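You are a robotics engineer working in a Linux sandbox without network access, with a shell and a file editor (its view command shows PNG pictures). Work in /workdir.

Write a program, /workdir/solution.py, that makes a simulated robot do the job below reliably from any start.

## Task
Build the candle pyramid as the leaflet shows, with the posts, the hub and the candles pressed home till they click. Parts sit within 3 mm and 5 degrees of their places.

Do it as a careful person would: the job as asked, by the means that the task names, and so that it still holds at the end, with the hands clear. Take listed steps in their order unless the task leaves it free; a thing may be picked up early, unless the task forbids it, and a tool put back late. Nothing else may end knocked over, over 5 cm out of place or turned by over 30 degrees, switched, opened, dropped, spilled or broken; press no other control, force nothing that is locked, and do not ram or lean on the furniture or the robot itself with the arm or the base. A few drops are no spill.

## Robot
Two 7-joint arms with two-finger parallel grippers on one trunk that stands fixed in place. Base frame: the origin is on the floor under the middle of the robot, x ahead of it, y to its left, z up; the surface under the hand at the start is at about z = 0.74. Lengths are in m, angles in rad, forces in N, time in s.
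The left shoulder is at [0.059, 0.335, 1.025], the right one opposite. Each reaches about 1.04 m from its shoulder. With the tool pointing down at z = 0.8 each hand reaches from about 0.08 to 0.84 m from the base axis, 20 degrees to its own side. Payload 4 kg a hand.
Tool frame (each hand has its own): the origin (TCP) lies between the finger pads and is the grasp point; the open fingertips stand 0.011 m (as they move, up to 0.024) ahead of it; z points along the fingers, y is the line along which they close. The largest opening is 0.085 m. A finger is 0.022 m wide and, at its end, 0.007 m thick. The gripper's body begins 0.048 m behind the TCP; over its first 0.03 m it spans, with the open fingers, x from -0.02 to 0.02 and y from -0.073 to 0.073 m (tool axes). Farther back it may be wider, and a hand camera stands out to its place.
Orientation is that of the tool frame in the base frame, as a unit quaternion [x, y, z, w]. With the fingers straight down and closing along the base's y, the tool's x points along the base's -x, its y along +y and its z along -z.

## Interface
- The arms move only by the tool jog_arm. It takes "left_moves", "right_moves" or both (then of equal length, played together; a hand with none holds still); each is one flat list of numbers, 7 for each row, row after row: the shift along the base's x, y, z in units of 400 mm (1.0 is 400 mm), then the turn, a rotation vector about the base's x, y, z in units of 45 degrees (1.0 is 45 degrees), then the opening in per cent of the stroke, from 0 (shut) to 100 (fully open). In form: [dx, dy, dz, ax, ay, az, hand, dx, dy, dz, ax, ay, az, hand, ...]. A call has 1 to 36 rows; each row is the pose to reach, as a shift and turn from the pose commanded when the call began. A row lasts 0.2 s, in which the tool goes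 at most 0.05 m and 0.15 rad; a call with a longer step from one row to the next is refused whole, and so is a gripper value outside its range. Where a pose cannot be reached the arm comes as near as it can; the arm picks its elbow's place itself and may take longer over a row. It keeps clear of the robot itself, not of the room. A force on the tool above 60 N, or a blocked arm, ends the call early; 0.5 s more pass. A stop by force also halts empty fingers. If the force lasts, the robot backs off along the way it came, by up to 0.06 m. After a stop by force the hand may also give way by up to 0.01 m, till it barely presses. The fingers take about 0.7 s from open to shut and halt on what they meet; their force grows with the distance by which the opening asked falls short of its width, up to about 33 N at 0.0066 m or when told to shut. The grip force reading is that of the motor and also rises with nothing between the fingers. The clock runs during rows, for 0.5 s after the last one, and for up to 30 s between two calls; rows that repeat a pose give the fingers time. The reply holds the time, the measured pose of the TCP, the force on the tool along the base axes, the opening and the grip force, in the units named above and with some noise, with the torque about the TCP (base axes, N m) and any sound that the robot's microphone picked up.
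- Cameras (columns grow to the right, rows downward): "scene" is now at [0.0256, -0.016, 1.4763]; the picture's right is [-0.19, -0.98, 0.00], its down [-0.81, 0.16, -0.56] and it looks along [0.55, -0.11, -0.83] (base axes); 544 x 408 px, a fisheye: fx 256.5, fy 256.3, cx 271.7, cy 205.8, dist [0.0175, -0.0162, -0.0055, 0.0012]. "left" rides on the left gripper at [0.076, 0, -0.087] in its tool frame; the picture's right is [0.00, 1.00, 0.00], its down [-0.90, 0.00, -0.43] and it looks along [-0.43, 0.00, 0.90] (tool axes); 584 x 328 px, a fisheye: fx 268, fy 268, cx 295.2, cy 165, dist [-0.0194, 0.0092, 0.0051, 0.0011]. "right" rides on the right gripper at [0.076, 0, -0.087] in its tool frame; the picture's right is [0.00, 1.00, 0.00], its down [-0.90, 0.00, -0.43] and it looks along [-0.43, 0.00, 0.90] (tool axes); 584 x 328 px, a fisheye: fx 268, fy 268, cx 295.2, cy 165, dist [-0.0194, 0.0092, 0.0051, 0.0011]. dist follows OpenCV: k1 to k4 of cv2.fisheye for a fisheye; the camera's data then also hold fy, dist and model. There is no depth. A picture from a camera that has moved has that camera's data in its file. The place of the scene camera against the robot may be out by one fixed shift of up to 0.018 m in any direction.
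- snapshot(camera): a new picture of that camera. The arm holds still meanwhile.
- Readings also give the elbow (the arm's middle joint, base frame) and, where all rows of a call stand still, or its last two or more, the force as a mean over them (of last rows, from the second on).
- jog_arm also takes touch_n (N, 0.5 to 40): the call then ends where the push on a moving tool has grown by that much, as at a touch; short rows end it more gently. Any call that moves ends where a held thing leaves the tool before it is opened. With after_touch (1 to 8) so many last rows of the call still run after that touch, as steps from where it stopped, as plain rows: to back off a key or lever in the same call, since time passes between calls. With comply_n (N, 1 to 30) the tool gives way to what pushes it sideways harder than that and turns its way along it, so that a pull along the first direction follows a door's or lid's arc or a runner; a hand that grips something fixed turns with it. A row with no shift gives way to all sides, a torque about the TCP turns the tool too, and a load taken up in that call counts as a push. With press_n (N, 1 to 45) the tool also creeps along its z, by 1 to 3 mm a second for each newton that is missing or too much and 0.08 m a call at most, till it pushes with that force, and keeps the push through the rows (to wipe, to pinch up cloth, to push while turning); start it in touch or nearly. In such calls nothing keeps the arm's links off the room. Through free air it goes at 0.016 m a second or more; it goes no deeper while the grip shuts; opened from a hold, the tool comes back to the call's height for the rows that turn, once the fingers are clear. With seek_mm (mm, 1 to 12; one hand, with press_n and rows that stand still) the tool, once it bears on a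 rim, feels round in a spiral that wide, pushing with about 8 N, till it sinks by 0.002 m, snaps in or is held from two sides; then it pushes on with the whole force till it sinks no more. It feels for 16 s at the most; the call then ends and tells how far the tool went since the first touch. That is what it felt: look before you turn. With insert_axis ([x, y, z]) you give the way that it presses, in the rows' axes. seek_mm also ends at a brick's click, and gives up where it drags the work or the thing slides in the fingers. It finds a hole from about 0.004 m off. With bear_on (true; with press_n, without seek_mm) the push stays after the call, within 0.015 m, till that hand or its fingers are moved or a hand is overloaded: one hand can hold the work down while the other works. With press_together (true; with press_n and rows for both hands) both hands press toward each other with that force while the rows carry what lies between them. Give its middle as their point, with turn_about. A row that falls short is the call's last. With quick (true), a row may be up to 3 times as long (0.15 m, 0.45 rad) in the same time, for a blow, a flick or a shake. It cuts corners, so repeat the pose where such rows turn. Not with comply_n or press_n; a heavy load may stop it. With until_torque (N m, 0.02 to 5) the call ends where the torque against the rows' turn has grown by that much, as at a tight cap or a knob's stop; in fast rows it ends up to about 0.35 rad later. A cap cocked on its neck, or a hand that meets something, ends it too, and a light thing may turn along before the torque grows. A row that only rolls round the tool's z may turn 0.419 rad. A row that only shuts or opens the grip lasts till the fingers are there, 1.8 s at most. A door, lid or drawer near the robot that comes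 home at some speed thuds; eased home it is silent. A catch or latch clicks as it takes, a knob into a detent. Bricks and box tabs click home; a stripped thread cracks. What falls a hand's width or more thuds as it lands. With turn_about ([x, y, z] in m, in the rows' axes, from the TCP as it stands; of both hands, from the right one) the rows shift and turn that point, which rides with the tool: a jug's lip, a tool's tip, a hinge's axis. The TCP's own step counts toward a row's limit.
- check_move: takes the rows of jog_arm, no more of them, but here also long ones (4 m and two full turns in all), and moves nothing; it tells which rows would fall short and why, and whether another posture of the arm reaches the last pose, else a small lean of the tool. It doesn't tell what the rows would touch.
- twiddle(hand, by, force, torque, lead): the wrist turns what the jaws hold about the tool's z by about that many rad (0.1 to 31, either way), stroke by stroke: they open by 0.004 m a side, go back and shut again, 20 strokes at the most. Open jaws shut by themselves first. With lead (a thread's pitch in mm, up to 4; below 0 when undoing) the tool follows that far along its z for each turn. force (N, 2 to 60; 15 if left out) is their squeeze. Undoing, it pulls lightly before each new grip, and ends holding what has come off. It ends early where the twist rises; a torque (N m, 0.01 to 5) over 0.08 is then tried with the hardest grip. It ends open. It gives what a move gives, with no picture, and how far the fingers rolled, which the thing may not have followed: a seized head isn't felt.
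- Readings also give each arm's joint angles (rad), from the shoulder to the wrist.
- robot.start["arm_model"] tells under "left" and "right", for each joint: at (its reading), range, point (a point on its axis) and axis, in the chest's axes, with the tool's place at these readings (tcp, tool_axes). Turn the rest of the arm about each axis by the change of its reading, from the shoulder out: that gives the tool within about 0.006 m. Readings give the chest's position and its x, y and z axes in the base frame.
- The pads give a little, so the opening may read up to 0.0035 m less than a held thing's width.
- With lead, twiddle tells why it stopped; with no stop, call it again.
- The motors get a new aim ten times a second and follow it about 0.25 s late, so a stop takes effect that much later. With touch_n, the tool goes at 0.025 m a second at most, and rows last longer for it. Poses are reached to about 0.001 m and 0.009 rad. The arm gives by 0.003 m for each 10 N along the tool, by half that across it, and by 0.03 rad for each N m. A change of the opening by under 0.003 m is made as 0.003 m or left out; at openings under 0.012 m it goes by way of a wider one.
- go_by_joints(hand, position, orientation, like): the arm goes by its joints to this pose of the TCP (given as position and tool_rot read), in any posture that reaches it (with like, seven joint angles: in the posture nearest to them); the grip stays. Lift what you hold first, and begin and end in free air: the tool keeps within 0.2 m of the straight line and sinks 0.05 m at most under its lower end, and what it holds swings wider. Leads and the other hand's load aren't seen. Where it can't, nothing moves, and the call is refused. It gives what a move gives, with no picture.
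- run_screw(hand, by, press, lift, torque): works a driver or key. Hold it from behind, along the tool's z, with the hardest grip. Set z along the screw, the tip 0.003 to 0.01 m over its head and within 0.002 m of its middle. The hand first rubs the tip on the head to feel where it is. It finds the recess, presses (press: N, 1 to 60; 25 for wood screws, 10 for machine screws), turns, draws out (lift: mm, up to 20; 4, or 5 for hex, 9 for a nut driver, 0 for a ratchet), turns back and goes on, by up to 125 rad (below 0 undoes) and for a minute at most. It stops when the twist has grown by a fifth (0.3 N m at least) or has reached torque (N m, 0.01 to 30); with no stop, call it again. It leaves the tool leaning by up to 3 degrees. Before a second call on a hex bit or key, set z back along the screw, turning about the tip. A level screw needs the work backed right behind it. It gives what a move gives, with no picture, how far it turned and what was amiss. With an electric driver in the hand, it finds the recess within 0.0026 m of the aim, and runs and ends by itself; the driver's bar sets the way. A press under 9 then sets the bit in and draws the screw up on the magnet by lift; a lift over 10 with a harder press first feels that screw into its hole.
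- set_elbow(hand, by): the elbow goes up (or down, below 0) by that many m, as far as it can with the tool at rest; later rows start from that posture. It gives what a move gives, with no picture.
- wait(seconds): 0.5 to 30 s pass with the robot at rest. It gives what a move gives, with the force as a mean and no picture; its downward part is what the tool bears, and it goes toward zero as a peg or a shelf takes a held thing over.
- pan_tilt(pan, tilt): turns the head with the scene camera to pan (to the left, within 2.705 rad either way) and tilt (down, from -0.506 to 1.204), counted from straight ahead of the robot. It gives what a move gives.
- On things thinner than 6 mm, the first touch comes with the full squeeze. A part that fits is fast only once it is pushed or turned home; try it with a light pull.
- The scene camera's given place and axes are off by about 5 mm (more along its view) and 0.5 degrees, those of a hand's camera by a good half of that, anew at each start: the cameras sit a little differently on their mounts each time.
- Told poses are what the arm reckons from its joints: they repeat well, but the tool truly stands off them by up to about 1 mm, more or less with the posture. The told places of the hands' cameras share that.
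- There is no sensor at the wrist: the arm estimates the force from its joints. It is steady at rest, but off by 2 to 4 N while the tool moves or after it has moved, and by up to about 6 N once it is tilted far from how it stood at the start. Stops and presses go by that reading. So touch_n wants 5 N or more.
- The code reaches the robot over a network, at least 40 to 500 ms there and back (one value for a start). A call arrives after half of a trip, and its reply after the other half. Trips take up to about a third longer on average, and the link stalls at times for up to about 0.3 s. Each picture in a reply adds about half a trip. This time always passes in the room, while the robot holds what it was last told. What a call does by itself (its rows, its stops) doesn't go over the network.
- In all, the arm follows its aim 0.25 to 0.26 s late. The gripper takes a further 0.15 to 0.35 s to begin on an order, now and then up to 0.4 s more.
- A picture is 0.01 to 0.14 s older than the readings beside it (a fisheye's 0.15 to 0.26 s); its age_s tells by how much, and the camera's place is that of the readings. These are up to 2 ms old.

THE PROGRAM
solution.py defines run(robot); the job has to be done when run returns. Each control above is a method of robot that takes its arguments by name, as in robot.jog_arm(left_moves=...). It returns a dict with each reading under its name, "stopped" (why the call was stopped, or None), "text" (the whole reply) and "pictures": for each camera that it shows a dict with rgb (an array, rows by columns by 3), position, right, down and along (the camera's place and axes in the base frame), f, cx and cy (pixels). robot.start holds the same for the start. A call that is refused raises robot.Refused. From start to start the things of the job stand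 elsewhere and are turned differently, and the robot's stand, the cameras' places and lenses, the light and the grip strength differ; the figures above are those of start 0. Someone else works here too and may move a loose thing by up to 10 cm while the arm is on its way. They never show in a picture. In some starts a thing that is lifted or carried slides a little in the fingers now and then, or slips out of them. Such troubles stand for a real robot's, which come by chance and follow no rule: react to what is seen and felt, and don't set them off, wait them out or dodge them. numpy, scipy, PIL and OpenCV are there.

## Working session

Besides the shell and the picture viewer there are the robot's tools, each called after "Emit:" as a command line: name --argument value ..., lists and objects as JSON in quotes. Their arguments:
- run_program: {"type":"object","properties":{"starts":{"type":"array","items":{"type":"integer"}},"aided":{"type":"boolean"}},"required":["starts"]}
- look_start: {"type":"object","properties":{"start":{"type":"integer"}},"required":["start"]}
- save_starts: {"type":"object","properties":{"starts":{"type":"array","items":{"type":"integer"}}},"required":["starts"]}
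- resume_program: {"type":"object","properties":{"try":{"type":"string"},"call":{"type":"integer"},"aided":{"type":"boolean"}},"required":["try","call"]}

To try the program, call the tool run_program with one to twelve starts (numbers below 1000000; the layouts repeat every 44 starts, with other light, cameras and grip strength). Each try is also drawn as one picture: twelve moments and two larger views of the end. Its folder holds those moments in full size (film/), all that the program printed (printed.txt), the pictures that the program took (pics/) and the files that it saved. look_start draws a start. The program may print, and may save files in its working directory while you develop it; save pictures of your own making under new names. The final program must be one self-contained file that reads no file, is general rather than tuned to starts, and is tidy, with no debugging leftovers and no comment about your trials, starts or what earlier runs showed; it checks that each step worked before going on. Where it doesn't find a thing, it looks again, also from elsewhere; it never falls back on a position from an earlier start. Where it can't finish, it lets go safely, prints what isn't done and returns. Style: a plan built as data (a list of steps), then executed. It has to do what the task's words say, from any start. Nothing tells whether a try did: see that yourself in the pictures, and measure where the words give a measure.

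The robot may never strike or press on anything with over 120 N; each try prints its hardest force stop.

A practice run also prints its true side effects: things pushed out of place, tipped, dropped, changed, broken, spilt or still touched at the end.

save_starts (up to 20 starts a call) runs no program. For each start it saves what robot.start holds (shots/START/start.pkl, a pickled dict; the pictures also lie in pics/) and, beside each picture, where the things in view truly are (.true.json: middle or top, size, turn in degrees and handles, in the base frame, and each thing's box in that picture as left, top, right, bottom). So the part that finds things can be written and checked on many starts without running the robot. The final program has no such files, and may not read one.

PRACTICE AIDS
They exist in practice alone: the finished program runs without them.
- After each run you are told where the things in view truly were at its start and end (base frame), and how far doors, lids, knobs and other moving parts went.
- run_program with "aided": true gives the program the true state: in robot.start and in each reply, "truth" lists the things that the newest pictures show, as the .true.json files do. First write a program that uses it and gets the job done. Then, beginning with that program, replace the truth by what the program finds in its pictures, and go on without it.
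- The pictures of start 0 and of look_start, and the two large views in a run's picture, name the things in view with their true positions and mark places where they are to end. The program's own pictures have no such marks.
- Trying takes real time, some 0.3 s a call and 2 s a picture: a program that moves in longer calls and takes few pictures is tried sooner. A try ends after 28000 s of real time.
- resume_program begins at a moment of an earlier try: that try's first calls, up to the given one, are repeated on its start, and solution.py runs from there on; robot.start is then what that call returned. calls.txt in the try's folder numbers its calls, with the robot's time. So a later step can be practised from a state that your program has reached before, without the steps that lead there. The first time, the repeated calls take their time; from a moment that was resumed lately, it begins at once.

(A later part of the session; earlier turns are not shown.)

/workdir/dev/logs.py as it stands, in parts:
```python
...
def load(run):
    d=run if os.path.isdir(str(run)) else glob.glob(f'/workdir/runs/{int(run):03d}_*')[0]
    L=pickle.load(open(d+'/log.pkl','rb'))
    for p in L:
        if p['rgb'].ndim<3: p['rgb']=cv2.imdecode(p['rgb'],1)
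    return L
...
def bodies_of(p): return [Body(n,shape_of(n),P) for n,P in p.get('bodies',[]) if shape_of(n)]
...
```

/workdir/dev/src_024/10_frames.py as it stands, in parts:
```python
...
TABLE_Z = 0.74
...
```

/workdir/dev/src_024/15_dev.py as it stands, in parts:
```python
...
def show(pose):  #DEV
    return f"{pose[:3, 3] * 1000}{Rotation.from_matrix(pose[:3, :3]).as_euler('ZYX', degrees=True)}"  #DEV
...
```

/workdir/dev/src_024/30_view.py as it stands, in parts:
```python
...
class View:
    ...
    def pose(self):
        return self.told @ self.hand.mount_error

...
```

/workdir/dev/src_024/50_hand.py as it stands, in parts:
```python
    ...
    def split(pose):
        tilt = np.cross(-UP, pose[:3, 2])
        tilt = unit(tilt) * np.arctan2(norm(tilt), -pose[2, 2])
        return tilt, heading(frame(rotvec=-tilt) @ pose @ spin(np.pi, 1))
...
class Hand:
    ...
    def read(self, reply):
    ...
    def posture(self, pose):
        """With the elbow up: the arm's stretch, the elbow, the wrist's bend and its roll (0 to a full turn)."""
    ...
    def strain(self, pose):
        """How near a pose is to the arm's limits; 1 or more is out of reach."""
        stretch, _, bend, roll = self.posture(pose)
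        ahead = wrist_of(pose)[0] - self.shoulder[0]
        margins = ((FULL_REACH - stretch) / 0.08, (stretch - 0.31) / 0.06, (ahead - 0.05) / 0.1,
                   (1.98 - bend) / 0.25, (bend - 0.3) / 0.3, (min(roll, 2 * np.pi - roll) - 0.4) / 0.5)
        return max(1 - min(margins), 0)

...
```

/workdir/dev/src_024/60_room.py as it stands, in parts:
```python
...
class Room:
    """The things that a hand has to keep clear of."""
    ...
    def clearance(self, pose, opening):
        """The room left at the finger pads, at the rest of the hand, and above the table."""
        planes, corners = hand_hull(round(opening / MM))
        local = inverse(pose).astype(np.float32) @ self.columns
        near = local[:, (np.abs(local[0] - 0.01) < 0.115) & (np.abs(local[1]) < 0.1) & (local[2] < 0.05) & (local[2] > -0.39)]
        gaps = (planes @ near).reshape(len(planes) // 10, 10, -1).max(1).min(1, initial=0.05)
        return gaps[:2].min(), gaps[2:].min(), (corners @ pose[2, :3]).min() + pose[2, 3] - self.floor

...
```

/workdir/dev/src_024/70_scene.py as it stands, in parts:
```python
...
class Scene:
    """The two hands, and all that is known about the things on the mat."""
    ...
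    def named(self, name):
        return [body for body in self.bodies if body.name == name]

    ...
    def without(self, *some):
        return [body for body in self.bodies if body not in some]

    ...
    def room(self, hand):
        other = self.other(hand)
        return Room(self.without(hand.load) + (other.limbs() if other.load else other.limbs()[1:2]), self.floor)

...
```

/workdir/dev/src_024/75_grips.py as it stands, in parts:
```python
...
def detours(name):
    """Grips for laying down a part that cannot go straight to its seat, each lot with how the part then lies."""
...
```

```bash
cd /workdir; grep -m1 -B16 -A22 "TROUBLE" runs/024_start27/notes.txt | cut -c1-330
```

```text
[564|455|81]    mv r 24 [632.8 -83.4 884.7] err [-0.3  0.3  0.3][ 0.2 -0.   0. ] w 35.50 F [-0.3  0.7  1. ] q [ 0.4  0.7  0.2  1.6 -0.7  0.7 -1.8]  
[566|457|81]    mv r 10 [697.1 -57.  885. ] err [0.2 0.5 0.3][ 0.  -0.1  0.2] w 35.50 F [-0.1  1.5  1.8] q [-0.5  1.2 -1.1  1.7 -1.1 -0.  -0.8]  
[566|458|81] host spindle [-0.   0.3 -0.4][-0.2  0.1 -0.2] sup 0.77 0.49 375
[568|458|81]    mv r 3 [704.4 -45.6 877.2] err [ 0.3 -0.2 -0.2][ 0.2 -0.2 -0.1] w 35.50 F [-0.6  1.   1.8] q [-0.5  1.3 -1.1  1.6 -1.1 -0.1 -0.8]  
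[570|459|81]    mv r 10 [722.7 -16.1 858.2] err [-0.5 -0.3 -0.2][-0.1  0.  -0. ] w 35.50 F [ 0.  -0.1  1.1] q [-0.4  1.3 -1.1  1.6 -1.1 -0.1 -0.8] {'touch_n': 9} 
[572|461|81]    mv r 2 [722.8 -16.1 858.3] err [0.1 0.  0.1][0. 0. 0.] w 12.70 F [ 0.2 -0.1  1. ] q [-0.4  1.3 -1.1  1.6 -1.1 -0.1 -0.8]  
[572|461|81] closed spindle 12.70 of 13.00
[578|466|81]    mv r 24 [719.   -3.9 858. ] err [ 0.3 -0.2 -0.3][0.1 0.1 0.2] w 12.70 F [ 4.2 -0.4  1.9] q [ 0.3  1.7 -1.6  1.4 -0.4 -1.9 -1.8]  
[579|469|81]    mv r 6 [719.5  -1.6 858.4] err [-0.2 -0.1  0.1][ 0.1  0.  -0.4] w 12.70 F [ 5.3 -3.8 -0.8] q [ 0.4  1.7 -1.6  1.1 -0.4 -1.9 -1.8]  
[581|470|81]    mv r 2 [719.6  -0.8 858.3] err [ 0.1  0.8 -0.1][0. 0. 0.] w 35.50 F [ 3.1 -2.7  0.3] q [ 0.4  1.7 -1.6  1.1 -0.4 -1.9 -1.8]  
[582|470|81]    mv r 5 [689.   17.7 877.5] err [-0.2  0.3  0.6][0. 0. 0.] w 35.50 F [ 3.5 -2.6 -1.1] q [ 0.5  1.6 -1.6  1.1 -0.5 -2.  -1.8]  
[582|472|81] elbow 0.20 0.01
[592|475|81]    mv r 24 [689.  -56.5 902.1] err [ 0.4 -0.1 -0.7][ 0.2 -0.1 -0. ] w 35.50 F [-0.5  0.1  0.2] q [-0.2  1.1 -1.3  1.2 -2.2 -1.  -0.1]  
[594|476|81]    mv r 12 [716.9 -75.5 914.1] err [-0.2 -0.3 -0.4][-0.3 -0.2 -0.2] w 35.50 F [-1.6  2.1  0.8] q [-0.3  1.4 -1.5  1.  -2.2 -1.1  0.8]  
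[600|480|81]    mv r 24 [654.7 -62.5 914.6] err [-0.4  0.2  0.3][ 0.  -0.2 -0.1] w 35.50 F [ 1.  -0.7  0.8] q [-0.3  1.2 -1.6  1.5 -1.7 -1.1  2.2]  
[603|482|81]    mv r 24 [656.9 -41.5 914.4] err [ -2.1 -24.9  -0.1][ 48.2  18.2 -59.7] w 35.50 F [-0.1 -0.9  0.8] q [-0.2  1.2 -1.5  1.5 -1.5 -1.1  3.1]   right hand out of reach, approached as far as the arm can: row 12 (row 12: joint 7 at its end (1 is at the shoulder); short by 0.002 m and 0.105 rad)
[603|482|81] TROUBLE the right hand did not get there (out of reach)
[606|483|81]    mv r 23 [ 492.7 -279.1 1015.6] err [132.7 280.9 -84.4][0.  0.2 0. ] w 35.50 F [ 0.6  0.8 -0.1] q [-0.6  1.5 -2.5  2.1 -1.6 -2.   3.1]   right hand out of reach, approached as far as the arm can: row 11 (row 11: joint 6, 7 at its end (1 is at the shoulder); short by 0.024 m and 0.017 rad)
[606|484|81] elbow 0.38 0.38
[609|484|81]    mv r 24 [ 492.7 -276.5 1015.7] err [-128.6 -269.3   45.3][ 55.8   9.6 -90.2] w 35.50 F [ 1.2  1.  -0.5] q [-0.6  1.5 -2.5  2.1 -1.6 -2.   3.1]   right hand out of reach, approached as far as the arm can: row 3 (row 3: joint 6, 7 at its end (1 is at the shoulder); short by 0.015 m and 0.087 rad)
[609|484|81] TROUBLE the right hand did not get there (out of reach)
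[610|485|81]    mv r 15 [ 486.7 -285.9 1018.8] err [126.7 274.1 -81.2][ 0.  -0.1 -0.3] w 35.50 F [0.8 0.6 0.4] q [-0.6  1.5 -2.5  2.1 -1.6 -2.   3.1]   right hand out of reach, approached as far as the arm can: row 3 (row 3: joint 6, 7 at its end (1 is at the shoulder); short by 0.024 m and 0.0 rad)
[610|486|81] elbow 0.37 0.37
[612|487|81]    mv r 24 [ 486.6 -283.8 1017.8] err [-134.7 -276.6   47.4][ 55.5   9.5 -90. ] w 35.50 F [ 1.2 -0.4 -0.7] q [-0.6  1.5 -2.5  2.1 -1.6 -2.   3.1]   right hand out of reach, approached as far as the arm can: row 3 (row 3: joint 6, 7 at its end (1 is at the shoulder); short by 0.012 m and 0.087 rad)
[612|487|81] TROUBLE the right hand did not get there (out of reach)
[613|487|82]    mv r 14 [ 480.4 -292.5 1020.3] err [120.4 267.5 -79.7][-0.3 -0.6 -0.5] w 35.50 F [0.3 0.1 1.1] q [-0.6  1.4 -2.5  2.1 -1.7 -2.   3.1]   right hand out of reach, approached as far as the arm can: row 3 (row 3: joint 6, 7 at its end (1 is at the shoulder); short by 0.029 m and 0.0 rad)
[613|488|82] elbow 0.37 0.37
[616|488|82]    mv r 24 [ 480.4 -290.  1019.7] err [-140.9 -282.8   49.3][ 55.6   9.  -89.7] w 35.50 F [ 0.6 -0.2  0.8] q [-0.6  1.5 -2.5  2.1 -1.7 -2.   3.1]   right hand out of reach, approached as far as the arm can: row 3 (row 3: joint 6, 7 at its end (1 is at the shoulder); short by 0.013 m and 0.105 rad)
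[616|488|82] TROUBLE the right hand did not get there (out of reach)
[617|489|82]    mv r 14 [ 475.9 -297.8 1021.9] err [115.9 262.2 -78.1][-0.2  0.  -0.3] w 35.50 F [1.2 0.  0.1] q [-0.7  1.4 -2.5  2.1 -1.7 -2.   3.1]   right hand out of reach, approached as far as the arm can: row 3 (row 3: joint 6, 7 at its end (1 is at the shoulder); short by 0.029 m and 0.0 rad)
[617|490|82] elbow 0.36 0.36
[619|490|82]    mv r 24 [ 475.5 -295.2 1021.5] err [-145.8 -288.    51.1][ 55.7   8.4 -89.4] w 35.50 F [ 0.8 -0.3  0.8] q [-0.6  1.4 -2.5  2.1 -1.7 -2.   3.1]   right hand out of reach, approached as far as the arm can: row 3 (row 3: joint 6, 7 at its end (1 is at the shoulder); short by 0.014 m and 0.105 rad)
[619|490|82] TROUBLE the right hand did not get there (out of reach)
[620|491|82]    mv r 14 [ 468.9 -304.5 1024.9] err [108.9 255.5 -75.1][-0.5  0.  -0.5] w 35.50 F [ 0.3 -0.2 -0.2] q [-0.7  1.4 -2.5  2.1 -1.7 -2.   3.1]   right hand out of reach, approached as far as the arm can: row 3 (row 3: joint 6, 7 at its end (1 is at the shoulder); short by 0.026 m and 0.0 rad)
[620|491|82] elbow 0.36 0.36
[622|492|82]    mv r 24 [ 469.7 -302.3 1024.6] err [-151.6 -295.1   54.2][ 55.2   8.2 -89.4] w 35.50 F [ 0.9 -1.1 -0.2] q [-0.7  1.4 -2.5  2.1 -1.7 -2.   3.1]   right hand out of reach, approached as far as the arm can: row 3 (row 3: joint 6, 7 at its end (1 is at the shoulder); short by 0.014 m and 0.105 rad)
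[622|492|82] TROUBLE the right hand did not get there (out of reach)
[624|493|82]    mv r 14 [ 463.  -311.1 1026.9] err [103.  248.9 -73.1][-0.3 -0.4 -0.4] w 35.50 F [ 1.5 -1.3  0.4] q [-0.7  1.4 -2.5  2.1 -1.7 -2.   3.1]   right hand out of reach, approached as far as the arm can: row 3 (row 3: joint 6, 7 at its end (1 is at the shoulder); short by 0.025 m and 0.0 rad)
[624|493|82] elbow 0.35 0.35
```

```bash
cd /workdir; grep -E "PLAN vane|TURN|DETOUR|examine vane|TOUCH" runs/024_start15/notes.txt | cut -c1-190 | sed -n '1,75p'
```

```text
[206|163|37] examine vane ('[-0.2 -0.1 -0.4][ 1.3 -0.8  0.3]', 32, 0.82, 0.59)
[206|170|44] DETOUR 7.38 right 16.70 [ 754.6 -124.4  751.9][-25.4  10.6 -30.2] [ 739.2 -200.9  753. ][ -0.   11.  -29.5]
[261|209|50] examine vane ('[1.1 0.7 0.8][-0.5  0.  -1.3]', 32, 0.75, 0.58)
[331|266|63] TOUCH spindle (0, 0) [ 1.   1.8 12.8][ 0.3 -0.1  0.1]
[342|277|64] TOUCH spindle (0, 0) [ 0.1  0.7 13.2][ 0.1 -0.2 -0. ]
[386|315|67] TOUCH spindle (0, 0) [-0.  -0.5 14.4][-0.2  0.1  0. ]
[398|328|68] TOUCH spindle (1.8, 0) [ 0.2  0.6 -0.3][-0.1  0.  -0.1]
[476|391|80] TOUCH tree (0, 0) [-0.4 -0.  -0.8][ 0.2 -0.2 -0.2]
[581|471|91] TOUCH tree (0, 0) [ 1.1 -1.  -1. ][ 0.4 -0.  -0.1]
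[600|489|98] TURN 2.08 spindle left 30.00 of 30.00
[707|562|103] TOUCH snowman (0, 0) [ 0.6  0.5 -4.6][ 0.  -0.1 -0.2]
[789|620|110] TOUCH post (0, 0) [-0.4  0.2  2.3][ 0.4  0.2 -0.1]
[872|682|115] TOUCH post (0, 0) [-0.9 -0.4 -0. ][-0.   0.4 -0. ]
[964|755|121] TOUCH beam (0, 0) [ 0.8 -0.  38.4][-0.3 -0.3  0.2]
[979|772|123] TOUCH beam (0, 0) [ 2.1 -0.3 38.1][-0.  -0.1  0. ]
[1026|812|124] TOUCH beam (0, 0) [ 0.4 -0.2 -0.7][ 0.1 -0.5 -0.1]
[1121|872|132] TOUCH candle (0, 0) [ 0.4 -0.4  0.7][-0.3  0.1  0.3]
[1213|931|142] TOUCH candle (0, 0) [-0.1 -0.2  0.9][0.  0.1 0.1]
[1288|980|150] TOUCH candle (0, 0) [-0.3  0.7  0.8][0.  0.1 0.3]
[1363|1030|159] TOUCH candle (0, 0) [0.1 0.1 9.1][ 0.1 -0.  -0. ]
[1374|1041|160] TOUCH candle (0, 0) [ 0.2 -0.4  9.2][ 0.   0.1 -0.2]
[1418|1079|162] TOUCH candle (0, 0) [-0.3  0.   1.6][-0.  -0.  -0.2]
[1499|1149|169] TOUCH hub (0, 0) [ 0.8 -0.3 -1.7][ 0.3 -0.5  0.1]
[1517|1164|170] PLAN vane 3.14 right [ 596.6 -340.8  778. ][-66.1 -28.2 174.8] [655.1  12.1 982.6][   8.7  -23.3 -179.9] 33.80
[1537|1182|176] examine vane ('[-1.  -0.5 -0.4][-0.8  2.5 -1.1]', 8, 0.86, 0.57)
[1537|1182|176] PLAN vane 3.07 right [ 597.2 -341.8  775.8][-65.9 -27.9 171.8] [655.9  12.2 980.8][   8.7  -23.3 -179.9] 33.80
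[1572|1211|177] TOUCH vane (0, 0) [ 0.3  0.4 10.7][ 0.3 -0.3  0.2]
[1588|1229|178] TOUCH vane (0, 0) [ 0.3  0.6 -0.2][ 0.  -0.2  0.1]
[1605|1240|179] PLAN vane 6.13 right [ 562.9 -440.6  772.6][  53.1  -30.6 -145.2] [682.4 -25.5 984.1][ 68.2 -23.6 179.7] 19.80
[1622|1260|188] examine vane ('[-0.2  0.2 -0.1][ 0.3 -0.1 -0. ]', 32, 0.83, 0.64)
[1622|1260|189] PLAN vane 6.12 right [ 562.7 -440.4  772.4][  53.1  -30.9 -145.2] [682.4 -25.5 984.1][ 68.2 -23.6 179.7] 19.80
[1692|1323|194] TOUCH vane (0, 0) [ 0.2 -0.1  0.2][-0.  -0.1 -0.2]
[1707|1333|194] PLAN vane
[1707|1335|196] TURN 3.10 vane right -90.00 of -90.00
[1739|1364|196] PLAN vane 9.10 right [ 747.3 -185.2  776.6][ 10.7  -9.9 150. ] [722.5  40.6 983.9][ 39.  -23.7 178.5] 33.80
[1773|1394|199] TOUCH vane (0, 0) [ 0.7 -0.2 -1.8][0.  0.1 0.2]
[1786|1403|200] PLAN vane
[1786|1405|202] DETOUR 2.86 right 11.80 [ 654.4 -346.4  752.6][ 26.5  -6.6 -17.3] [540.9 119.2 753. ][ 90.   11.  -29.5]
[1809|1425|209] examine vane ('[-0.2  0.1 -0.6][-1.3 -1.  -0. ]', 20, 0.82, 0.49)
[1809|1425|209] PLAN vane
[1809|1427|211] DETOUR 2.92 right 11.80 [ 654.2 -346.4  752. ][ 26.6  -6.9 -18.9] [540.9 119.2 753. ][ 90.   11.  -29.5]
[1867|1471|219] examine vane ('[-1.8  0.2 -1.2][ 0.3 -1.3  0.2]', 32, 0.81, 0.58)
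[1867|1472|220] PLAN vane 8.94 left [525.1 125.6 775.8][ -77.6   10.  -149.3] [705.8  -7.  984.2][ 98.4  24.5 179.9] 33.80
[1867|1478|227] TURN 1.41 vane left 30.00 of 30.00
[1914|1509|228] PLAN vane 6.83 left [525.1 125.6 775.8][ -77.6   10.  -149.3] [728.2  27.6 983.7][-170.9   24.2 -179.8] 33.80
[1960|1554|240] TOUCH vane (0, 0) [0.9 0.5 1.3][-0.4 -0.5  0.2]
[1972|1563|240] PLAN vane
[1972|1567|244] DETOUR 6.29 right 16.70 [ 819.7 -283.3  752.4][-104.1   10.7  -28. ] [574.9 181.2 753. ][-150.    11.   -29.5]
[2002|1591|251] examine vane ('[-0.6  0.1 -0.5][0.3 1.9 0.3]', 32, 0.71, 0.53)
[2002|1591|251] PLAN vane
[2002|1594|254] DETOUR 6.43 right 16.70 [ 819.1 -283.2  751.9][-104.1   10.4  -30. ] [574.9 181.2 753. ][-150.    11.   -29.5]
[2088|1659|269] examine vane ('[-1.5  0.3 -0.9][-0.2  0.4  0.1]', 31, 0.73, 0.55)
[2088|1659|270] PLAN vane 7.00 right [554.6 156.9 769.8][-172.6   40.6  140.3] [681.5 -26.5 981.9][-110.    35.1  179.9] 16.80
[2138|1694|278] examine vane ('[ 0.7 -0.6 -0.1][-0.   0.4 -0.1]', 31, 0.86, 0.68)
[2138|1694|278] PLAN vane 7.01 right [555.4 156.4 769.9][-172.7   40.2  140.2] [681.5 -26.5 981.9][-110.    35.1  179.9] 16.80
[2182|1730|282] TOUCH vane (0, 0) [-0.  -0.5  3. ][ 0.2 -0.1  0. ]
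[2230|1778|299] examine vane ('[  53.8 -106.6 -202.8][-137.2  -15.9  -30.7]', 135, 0.86, 0.64)
[2230|1778|299] PLAN vane
[2230|1782|303] DETOUR 9.42 left 16.70 [ 480.2 -216.3  753.5][-96.5  11.3 -31.4] [580.8 160.9 753. ][180.   11.  -29.5]
[2272|1813|313] examine vane ('[-0.1  1.2 -1.6][-1.  -0.9 -0.1]', 32, 0.79, 0.34)
[2272|1813|313] PLAN vane
[2272|1818|317] DETOUR 9.57 left 16.70 [ 480.1 -215.1  751.9][-96.4  10.4 -30.4] [580.8 160.9 753. ][180.   11.  -29.5]
[2363|1893|329] examine vane ('[-0.4  0.6 -0.4][ 0.6  0.7 -0.1]', 32, 0.82, 0.56)
[2363|1896|333] PLAN vane 6.95 right [552.  148.9 769.6][157.1  40.3 139.8] [681.7 -27.5 982.3][-109.6   34.8 -179.5] 16.80
[2363|1898|334] TURN 2.46 vane left -90.00 of -90.00
[2415|1938|339] PLAN vane 4.64 left [560.4 146.8 774.7][  -6.6  -20.7 -148.2] [659.6  28.3 985.7][ -12.6  -11.7 -179.5] 33.80
[2450|1961|341] TOUCH vane (0, 0) [0.8 0.3 0.4][-0.1 -0.1  0.2]
[2466|1970|341] PLAN vane
[2466|1975|346] DETOUR 16.53 left 11.80 [ 744.  -111.1  753.1][130.6 -21.1 139.7] [576.  180.3 755.7][-150.    0.  167.]
[2498|2003|359] examine vane ('[0.2 2.2 0.6][-0.   0.4  0.3]', 136, 0.74, 0.53)
[2498|2003|359] PLAN vane
[2498|2008|364] DETOUR 16.38 left 11.80 [ 744.2 -108.9  753.7][130.8 -21.3 140. ] [576.  180.3 755.7][-150.    0.  167.]
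[2569|2051|374] examine vane ('[-1.7  1.1 -3.3][ 2.4  1.6 -1.2]', 164, 0.73, 0.5)
[2569|2051|374] PLAN vane
[2612|2083|387] examine vane ('[ 0.5 -4.7  0.7][-0.8 -1.1 -1.2]', 165, 0.8, 0.58)
```

```bash
cd /workdir; grep -E "PLAN vane|TURN|DETOUR|examine vane|TOUCH|DRAG|closed" runs/024_start15/notes.txt | cut -c1-190 | awk -F'[][|]' '$2>2560' | head -42; echo; awk -F'[][|]' '$2>=2140 && $2<2215' runs/024_start15/notes.txt | cut -c1-215
```

```text
[2569|2051|374] examine vane ('[-1.7  1.1 -3.3][ 2.4  1.6 -1.2]', 164, 0.73, 0.5)
[2569|2051|374] PLAN vane
[2569|2055|378] DRAG vane left [575.2 186.2 786.4][ -30.    0. -176.] [-5.2  3.   0. ]
[2612|2083|387] examine vane ('[ 0.5 -4.7  0.7][-0.8 -1.1 -1.2]', 165, 0.8, 0.58)
[2612|2083|387] PLAN vane
[2612|2086|390] DETOUR 13.31 left 11.80 [572.9 178.9 751.9][-152.     0.2  165.4] [504.  139.7 752.8][ 30.   0. 167.]
[2634|2096|390] closed vane 12.00 of 11.80
[2672|2127|397] examine vane ('[ 0.   0.  -0.9][-0.9 -0.2  0.2]', 166, 0.76, 0.52)
[2672|2127|397] PLAN vane
[2672|2129|399] DETOUR 9.77 left 11.80 [503.8 139.6 752.3][ 30.2   0.3 166.4] [504.  139.7 752.8][ 30.   0. 167.]
[2694|2140|399] closed vane 12.00 of 11.80
[2725|2167|406] examine vane ('[ 0.4  1.  -0.4][-1.   0.   0.3]', 166, 0.79, 0.54)
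[2725|2167|406] PLAN vane
[2725|2169|408] DETOUR 9.78 left 11.80 [504.6 140.6 752.5][ 30.5   0.5 166.2] [504.  139.7 752.8][ 30.   0. 167.]
[2746|2180|408] closed vane 12.00 of 11.80
[2777|2206|415] examine vane ('[ 0.2  0.6 -0.8][-0.7 -0.   0.1]', 166, 0.79, 0.53)
[2777|2206|415] PLAN vane
[2777|2208|417] DETOUR 10.21 right 11.80 [505.1 140.2 752.2][ 30.2   0.2 166.2] [519.  124.4 752.8][ 60.   0. 167.]
[2812|2235|423] examine vane ('[ 1.  -0.8  0.1][-0.1 -0.5  0.5]', 166, 0.71, 0.52)
[2812|2235|423] PLAN vane
[2812|2237|425] DETOUR 9.78 left 11.80 [506.1 139.4 752.4][ 30.7  -0.2 165.9] [504.  139.7 752.8][ 30.   0. 167.]
[2844|2253|425] closed vane 12.00 of 11.80
[2874|2281|431] examine vane ('[-0.1  0.5 -0.3][-1.  -0.5  0. ]', 166, 0.74, 0.5)
[2874|2281|431] PLAN vane
[2874|2283|433] DETOUR 10.57 left 11.80 [504.1 140.1 752. ][ 30.    0.  166.3] [504.  139.7 752.8][ 30.   0. 167.]
[2895|2293|433] closed vane 12.00 of 11.80
[2925|2318|439] examine vane ('[ 0.1 -0.1  0.5][-1.  -0.1  0.5]', 166, 0.76, 0.51)
[2925|2318|439] PLAN vane
[2925|2320|441] DETOUR 9.78 left 11.80 [504.2 140.1 752.6][ 30.4   0.5 166. ] [504.  139.7 752.8][ 30.   0. 167.]
[2946|2331|441] closed vane 12.00 of 11.80
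[2975|2356|446] examine vane ('[ 0.3  0.1 -0.2][-0.9 -0.3 -0.1]', 166, 0.71, 0.5)
[2975|2356|446] PLAN vane
[2975|2358|448] DETOUR 12.03 right 11.80 [503.9 140.  751.5][ 30.1   0.1 166.1] [539.6 118.7 752.8][ 90.   0. 167.]
[3009|2384|455] examine vane ('[ 0.7 -0.7  0.9][0.2 0.  0.1]', 166, 0.73, 0.52)
[3009|2384|455] PLAN vane
[3009|2386|457] DETOUR 9.37 left 11.80 [504.7 139.3 752.4][ 30.2  -0.  166.3] [504.  139.7 752.8][ 30.   0. 167.]
[3042|2403|457] closed vane 12.00 of 11.80
[3072|2430|464] examine vane ('[-0.  -0.4 -0.1][-1.2 -0.5  0.4]', 166, 0.75, 0.53)
[3072|2430|464] PLAN vane
[3072|2433|467] DETOUR 10.58 left 11.80 [503.9 138.9 752.1][ 30.2   0.3 165.9] [504.  139.7 752.8][ 30.   0. 167.]
[3096|2447|467] closed vane 12.00 of 11.80
[3126|2475|474] examine vane ('[-0.5  0.8  0. ][-0.8 -0.6 -0.1]', 166, 0.76, 0.51)

[2155|1704|280]    mv r 23 [531.9 118.1 801.8] err [-0.9  0.1 -0.4][ 0.2 -0.1  0.2] w 16.40 F [ 2.5  0.9 -0.8] q [ 0.7  0.9  0.2  2.  -2.5  0.8 -1. ]  
[2155|1705|280] pre vane [-0.1  0.1  0.3][ 0.1 -0.1 -0.1] sup 0.88 0.76 175
[2155|1705|280] TRUTH vane [-0.7  0.1  0.4] yaw -150.00 -150 tilt 32 31.45
[2156|1706|280]    mv r 3 [538.8 128.4 793.1] err [ 0.1 -0.1 -0.3][ 0.   0.1 -0.2] w 16.40 F [1.2 1.3 0. ] q [ 0.7  0.9  0.2  1.9 -2.5  0.8 -1. ]  
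[2159|1707|280]    mv r 10 [555.8 156.5 770.5] err [0.6 0.  0.4][-0.   0.1  0.4] w 16.40 F [1.8 0.8 0.9] q [ 0.7  1.   0.1  1.8 -2.5  0.7 -1. ] {'touch_n': 9} 
[2160|1708|280]    mv r 2 [555.9 156.6 771. ] err [0.1 0.1 0.5][ 0.1  0.1 -0.1] w 14.30 F [1.7 1.6 1.4] q [ 0.7  1.   0.1  1.8 -2.5  0.7 -1. ]  
[2160|1708|280] closed vane 14.30 of 11.80
[2162|1709|280]    mv r 6 [555.4 156.7 803. ] err [-0.5  0.1  0. ][-0.1 -0.1 -0.1] w 14.30 F [ 2.   1.6 -0.5] q [ 0.7  0.9  0.1  1.8 -2.5  0.7 -1. ]  
[2168|1714|281]    mv r 24 [ 682.   -25.3 1016.3] err [-0.  -0.  -0.3][-0.2 -0.2 -0.1] w 14.30 F [0.8 0.8 0.1] q [ 0.4  0.7  0.3  1.1 -0.8  1.1 -1.8]  
[2170|1715|281]    mv r 4 [ 658.8  -16.4 1016.3] err [ 0.3  0.3 -0.4][-0.2  0.2 -0.2] w 14.30 F [2.9 0.3 0.4] q [ 0.4  0.7  0.3  1.2 -0.8  1.1 -1.8]  
[2170|1716|281] held vane [-1.4 -3.   0.6][-1.3  0.9 -0.4] sup 0.62 0.35 130
[2170|1716|281] TRUTH vane [-0.   4.6 -2.4] yaw -112.00 -110 tilt 1 2.71
[2172|1718|281]    mv r 5 [ 705.3  -34.1 1017.3] err [-0.2 -0.3  0.7][ 0.1 -0.3  0.3] w 14.30 F [ 2.2  0.  -0.7] q [ 0.3  0.8  0.3  1.  -0.8  1.2 -1.8]  
[2172|1719|281] held vane [-0.1 -0.3  0.1][-0.1  0.3  0. ] sup 0.69 0.52 123
[2172|1719|281] TRUTH vane [ 0.2  4.5 -2.5] yaw -112.00 -110 tilt 1 2.48
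[2172|1719|282] host hub [ 0.4 -0.3  0.2][-0.3  0.3 -0.2] sup 0.80 0.53 125
[2174|1721|282]    mv r 7 [ 683.8  -22.6 1014.9] err [-0.  -0.1 -0.9][ 0.1 -0.  -0.1] w 14.30 F [2.7 0.6 0.3] q [ 0.4  0.7  0.3  1.1 -0.8  1.1 -1.8]  
[2175|1722|282]    mv r 3 [ 684.1  -22.7 1015.8] err [ 0.3 -0.2 -0. ][ 0.1 -0.  -0.1] w 14.30 F [2.6 0.6 0.2] q [ 0.4  0.7  0.3  1.1 -0.8  1.1 -1.8]  
[2176|1723|282]    mv r 3 [ 683.6  -22.7 1002.9] err [-0.1  0.   0.1][ 0.1  0.2 -0.1] w 14.30 F [1.2 0.5 1.1] q [ 0.4  0.7  0.3  1.2 -0.8  1.1 -1.8]  
[2176|1723|282] held vane [-0.3 -0.5 -0.1][-0.4  0.2  0.1] sup 0.70 0.38 120
[2176|1724|282] TRUTH vane [-0.   5.2 -2.9] yaw -112.00 -110 tilt 2 1.85
[2176|1724|282] host hub [ 0.1  0.1 -0. ][-0.   0.1  0. ] sup 0.78 0.55 157
[2178|1725|282]    mv r 3 [683.7 -22.8 999.7] err [-0.2 -0.4 -0.1][-0.4  0.3 -0. ] w 14.30 F [1.1 0.2 1.3] q [ 0.4  0.7  0.3  1.2 -0.8  1.1 -1.8]  
[2179|1726|282]    mv r 3 [684.2 -21.6 999.9] err [0.3 0.8 0.1][ 0.1 -0.2  0.4] w 14.30 F [ 0.4 -0.1  0.5] q [ 0.4  0.7  0.2  1.2 -0.8  1.1 -1.8]  
[2182|1730|282]    mv r 13 [683.6 -23.4 984.7] err [-0.  -0.5  9.9][ 0.2 -0.1  0. ] w 12.00 F [ 0.3 -0.8  1.3] q [ 0.4  0.7  0.2  1.2 -0.8  1.  -1.7] {'touch_n': 6} stopped in row 12 (right hand): the force on the t
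[2182|1730|282] TOUCH vane (0, 0) [-0.  -0.5  3. ][ 0.2 -0.1  0. ]
[2183|1732|282]    mv r 2 [683.7 -23.4 984.6] err [ 0.1  0.  -0.1][0. 0. 0.] w 20.00 F [ 0.5 -0.2  0.2] q [ 0.4  0.7  0.2  1.2 -0.8  1.  -1.7]   heard: thud
[2185|1733|282]    mv r 5 [ 675.6  -45.4 1016.6] err [0.3 0.5 0. ][0. 0. 0.] w 20.00 F [1.4 0.8 0.2] q [ 0.3  0.7  0.3  1.2 -0.8  1.1 -1.7]  
[2188|1735|282]    mv r 10 [ 651.3  -85.9 1039.2] err [ 0.  -0.5 -0.4][ 0.1 -0.1 -0.2] w 20.00 F [ 1.2  0.4 -0.2] q [ 0.5  0.6  0.4  1.2 -0.6  1.2 -2.1]  
[2193|1738|282]    mv r 24 [ 655.5  -50.4 1050.9] err [0.  0.8 0.2][-0.  -0.4 -0.2] w 20.00 F [1.5 0.5 0.7] q [ 0.5  0.6  0.1  1.1 -0.   1.1 -0.2]  
[2195|1739|282]    mv r 5 [ 655.5  -50.1 1051.1] err [-0.2 -0.5 -0.1][ 0.3  0.5 -0.1] w 20.00 F [ 1.8 -0.1  0. ] q [ 0.5  0.6  0.   1.   0.   1.1 -0.1]  
[2195|1745|287] RIDERS hub 5 [(4, 0), (4, -60), (3, 60), (3, 120), (3, -120), (3, -180)]
[2195|1745|287] track hub [-0.  -1.4  0.2][ 0.1 -0.7  0.6] sup 0.78 0.46 196
[2195|1745|287] CHECK vane [-0.4  1.9 -3.2][-1.4 -0.4  2.6] sup 0.31 0.04 289
[2202|1748|287]    mv r 7 [ 656.3  -51.6 1051.3] err [ 0.3 -0.3  0.3][-0.  -0.4  0.4] w 20.00 F [ 1.8 -1.   0.3] q [ 0.5  0.6  0.   1.1  0.   1.1 -0.1]  
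[2208|1752|287]    mv r 24 [ 651.8  -85.1 1039.2] err [-0.   0.5 -0.7][-0.1  0.3  0.1] w 20.00 F [1.1 1.1 1.7] q [ 0.4  0.6  0.4  1.2 -0.6  1.2 -2. ]  
[2209|1752|287]    mv r 5 [ 651.1  -87.2 1039.9] err [-0.5 -0.1  0.5][ 0.4 -0.4 -0.1] w 20.00 F [1.1 0.6 0.2] q [ 0.4  0.6  0.4  1.2 -0.6  1.2 -2.1]  
[2209|1758|292] RIDERS hub 5 [(4, -1), (4, -60), (3, 60), (3, 120), (3, -121), (3, -181)]
[2209|1758|292] track hub [-0.1  0.3 -0.1][-0.3 -0.1 -0.3] sup 0.76 0.47 197
[2209|1758|292] CHECK vane [ 0.6  0.6 -2.6][-2.3 -4.4  2.4] sup 0.31 0.04 289
[2209|1758|292] UNSEATED vane
```

```bash
cd /workdir; python3 - <<'E'
import re,glob,pickle,numpy as np
for f in sorted(glob.glob('runs/0[12][0-9]*/notes.txt')):
    Q=[np.array(m.split(),float) for m in re.findall(r' q \[([^\]]*)\]',open(f).read())]
    if len(Q)>300: Q=np.array(Q); print(f,len(Q),'q6<.5:',(Q[:,5]<.5).sum(),'<.25',(Q[:,5]<.25).sum(),'min',Q[:,5].min(),'|q3|max',abs(Q[:,2]).max(),'|q5|',abs(Q[:,4]).max())
s=pickle.load(open('shots/0/start.pkl','rb'))['arm_model']['right']
print([j['range'] for j in (s['joints'] if isinstance(s,dict) and 'joints' in s else s)])
E
```

```text
runs/016_start4/notes.txt 570 q6<.5: 1 <.25 0 min 0.4 |q3|max 1.5 |q5| 1.5
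runs/016_start5/notes.txt 973 q6<.5: 24 <.25 1 min 0.1 |q3|max 2.2 |q5| 2.2
runs/018_start11/notes.txt 680 q6<.5: 12 <.25 3 min 0.2 |q3|max 1.2 |q5| 2.0
runs/019_start1/notes.txt 567 q6<.5: 15 <.25 3 min 0.1 |q3|max 1.0 |q5| 1.5
runs/020_start1/notes.txt 542 q6<.5: 0 <.25 0 min 0.5 |q3|max 1.1 |q5| 1.6
runs/021_start20/notes.txt 984 q6<.5: 0 <.25 0 min 0.6 |q3|max 1.2 |q5| 1.3
runs/021_start21/notes.txt 727 q6<.5: 9 <.25 2 min 0.2 |q3|max 1.3 |q5| 1.7
runs/023_start21/notes.txt 725 q6<.5: 25 <.25 2 min 0.2 |q3|max 1.7 |q5| 1.6
runs/024_start15/notes.txt 1155 q6<.5: 20 <.25 1 min 0.1 |q3|max 2.6 |q5| 2.5
runs/024_start20/notes.txt 764 q6<.5: 11 <.25 0 min 0.3 |q3|max 1.3 |q5| 1.7Traceback (most recent call last):
  File "<stdin>", line 6, in <module>
TypeError: string indices must be integers, not 'str'
```

```bash
cd /workdir; cat runs/01[5-9]*/notes.txt runs/02*/notes.txt | grep " closed " | awk '{k=$3" "$6; v[k]=v[k]" "$4+0} END{for(k in v) print k":"v[k]}' | sort | cut -c1-700; cd dev; cat det.py; cat > t57.py <<'E'
from logs import *
import seats
L=load('../runs/024_start15'); idx=[i for i,p in enumerate(L) if p['tag']=='examine vane']; print(idx)
def scene_at(L,i):
    s=Scene(seats.R0); s.bodies=bodies_of(L[i]); s.floor=TABLE_Z; s.table=pickle.load(open('scenes/15.pkl','rb'))[1]
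    for h in s.hands: h.pose=h.home; h.roll=h.posture(h.home)[3]
    return s
s=scene_at(L,idx[-3]); v=[b for b in s.named('vane') if b.pose[2,3]<.8][0]; print(show(v.pose))
pickle.dump(([(b.name,b.pose) for b in s.bodies],s.table),open('scenes/back15.pkl','wb'))
some=detours('vane')[0][0]; peg=[g for g in some if abs(g.width-.0068)<1e-5]; room=Room(s.without(v),TABLE_Z)
for h in s.hands:
    for g in peg:
        P=v.pose@g.pose; print(h.side,round(g.cost,1),show(P),'strain',round(h.strain(P),2),np.array(h.posture(P)[0:1]+h.posture(P)[2:]),'clear',np.array(room.clearance(P,.0118))*1000)
E
OMP_NUM_THREADS=1 python3 t57.py
```

```text
beam 26.00: 26 26 26 26 25.9 25.9 26 26 25.9 25.9 25.9 25.9 25.9 25.9 25.9 25.9 25.9 25.9 25.9 25.9 25.9 25.9 25.9 25.9 25.9 25.9 25.9 25.9 25.9 25.9 25.9 25.9 25.9 25.9 25.9 25.9 25.9 25.9 25.9 25.9 25.9 25.9 25.9 25.9 26 26 26 26 26 26
candle 13.80: 14.1 14.1 13.7 14.1 13.9 13.9 13.9 13.9 14.1 14.1 14.1 14.1 13.9 13.9 13.9 13.9 14.1 14.1 14.1 14.1 14 14 14 14 13.9 13.9 13.6 13.9 14.1 14.1 14.1 14.1 14 14 14 14 13.6 14 14 14
hub 15.20: 17.3 17.2 17.6 16.7 17.3 17.5 17.2 17.7 17.7 17.7 17.7 17.7 17.7 17.7
hub 17.60: 17.6 17.7 17.6
post 15.30: 15.1
post 20.00: 19.6 19.6 19.6 19.6 19.5 19.5 19.5 19.5 19.5 19.5 19.7 19.7 19.6 19.6 19.6 19.6 19.6 19.5 19.5 19.5 19.5 19.5 19.5 19.6 19.6
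snowman 18.00: 17.3 17.7 17.6 17.7 17.6 16.7 17.7 17.7 17.6 17.6 17.7 17.6
snowman 23.00: 22.8
spindle 13.00: 12.8 12.7
spindle 7.60: 8 8 8 8.1 8.1 8 8 8.1 8 8 8 8 7.7 7.7 7.7 8 7.5 8.1 8 8 8 8
tree 20.80: 19.9 20.3 20.1 20.7 19.9 20.8 20.1 20.5 20.1 20.5 20.5 19.8 20 20.5 20.1 20.4 20.7 20.7 20.4 20 20.5 20.5 19.8 20.5 20 20 20 20.4 20 20
vane 11.80: 12 12 12 12 12 12 12 12 12 12.1 12.1 12.1 12.4 12.1 12.1 12.1 12.4 12 12 12 12 12 12 12 12 12.1 12.1 12.1 12.1 12.1 12.1 12.1 12.1 12.2 12.2 12.2 12.2 12.2 12.2 12.2 12.2 12.2 12.2 12.2 12.2 12.2 12.2 12.2 12 11.9 11.9 11.9 11.9 11.9 11.9 11.9 11.9 11.9 11.9 12 12.2 14.4 12.2 12.2 12.2 12.2 12.2 12.2 12.2 12.2 12 12 12 12 12 12 12 14.3 12 12 14.3 12 12 12 12 12 12 12 12 12 12 12 12 12 12 12 12 12 12 12 12 12 12 12 12 12 12 12 12.4 12 12 14.4 12
vane 16.12: 12 16.4
vane 16.69: 16.8 16.8
vane 16.70: 16.6 16.6 17.3 16.7 16.7 17.3 16.9 16.9 16.9
vane 2.00: 2.6
vane 6.80: 6.7
from lib import *
import lib, sim
def load(f):
    B,tb=pickle.load(open(f,'rb')); M=sim.Mock(); sim.M=M; DEV['out']=open('/tmp/x.txt','w'); s=Scene(M); M.scene=s
    for h in s.hands: h.straighten(); h.pose=h.home
    s.bodies=[Body(a,KINDS[a].shape,b) for a,b,c in B]; s.table=tb; s.floor=TABLE_Z
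    for b,(a,_,c) in zip(s.bodies,B):
        if c: b.ride_on(s.named(c)[0])
    return s
def plot(s,extra=(),S=900):
    im=np.full((int(.9*S),int(1.4*S),3),255,np.uint8); P=lambda p:np.c_[(0.7-p[:,1])*S,(1.1-p[:,0])*S].astype(np.int32)
    cv2.polylines(im,[P(s.table)],True,(0,160,0))
    pts=np.vstack([b.points() for b in s.bodies]); pts=pts[np.argsort(pts[:,2])]
    col=cv2.applyColorMap(np.clip((pts[:,2]-.74)/.25*255,0,255).astype(np.uint8)[:,None],cv2.COLORMAP_JET)[:,0]
    for p,c in zip(P(pts),col): cv2.circle(im,tuple(map(int,p)),1,tuple(map(int,c)),-1)
    for e in extra:
        for p in P(e): cv2.circle(im,tuple(map(int,p)),2,(0,0,0),-1)
    return im
if __name__=='__main__':
    ims=[]
    for f in sys.argv[1:]:
        s=load(f); ims.append(plot(s,S=600))
        for v in s.named('vane'):
            if not v.carrier: print(f,show(v.pose))
    sheet(ims,'/workdir/v/a.png')
[26, 31, 162, 174, 194, 199, 211, 216, 219, 230, 233, 240, 252, 257, 260, 265, 270, 275, 278, 283, 288, 293, 296, 301, 306, 309, 314, 317, 322, 325, 330, 335, 340, 345, 350, 355, 360, 365, 370, 375, 378]
[503.71 139.69 752.28][ 30.31   0.3  165.86]
left 52.1 [506.72 134.84 781.33][-59.81  22.86 179.67] strain 0 [0.59 1.26 2.73] clear [50.   -6.14 14.74]
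left 4.7 [494.32 155.98 775.15][ 120.69   51.14 -179.52] strain 0.82 [0.32 0.91 3.09] clear [50.   50.    7.39]
left 4.7 [494.32 155.98 775.15][-59.31 -51.14 179.52] strain 1.7 [0.32 0.91 6.23] clear [50.   50.   11.37]
left 52.1 [506.72 134.84 781.33][ 120.19  -22.86 -179.67] strain 0.97 [0.59 1.26 5.87] clear [50.   -6.14 14.74]
left 57.5 [507.88 132.85 780.19][-59.86  29.86 179.65] strain 0 [0.63 1.44 2.75] clear [ 50.   -27.37  13.71]
left 4.8 [493.57 157.25 773.06][ 120.8    58.14 -179.43] strain 0.85 [0.32 1.08 2.98] clear [50.   50.   -9.73]
left 4.8 [493.57 157.25 773.06][-59.2  -58.14 179.43] strain 1.47 [0.32 1.08 6.12] clear [50.   50.   10.91]
left 57.5 [507.88 132.85 780.19][ 120.14  -29.86 -179.65] strain 1.01 [0.63 1.44 5.89] clear [ 50.   -27.37  13.71]
right 52.1 [506.72 134.84 781.33][-59.81  22.86 179.67] strain 0 [0.63 1.02 1.73] clear [50.   -6.14 14.74]
right 4.7 [494.32 155.98 775.15][ 120.69   51.14 -179.52] strain 1.62 [0.77 1.99 4.24] clear [50.   50.    7.39]
right 4.7 [494.32 155.98 775.15][-59.31 -51.14 179.52] strain 1.62 [0.77 1.99 1.1 ] clear [50.   50.   11.37]
right 52.1 [506.72 134.84 781.33][ 120.19  -22.86 -179.67] strain 0 [0.63 1.02 4.87] clear [50.   -6.14 14.74]
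right 57.5 [507.88 132.85 780.19][-59.86  29.86 179.65] strain 0 [0.63 1.04 1.87] clear [ 50.   -27.37  13.71]
right 4.8 [493.57 157.25 773.06][ 120.8    58.14 -179.43] strain 1.82 [0.79 2.04 4.24] clear [50.   50.   -9.73]
right 4.8 [493.57 157.25 773.06][-59.2  -58.14 179.43] strain 1.82 [0.79 2.04 1.1 ] clear [50.   50.   10.91]
right 57.5 [507.88 132.85 780.19][ 120.14  -29.86 -179.65] strain 0 [0.63 1.04 5.01] clear [ 50.   -27.37  13.71]
```

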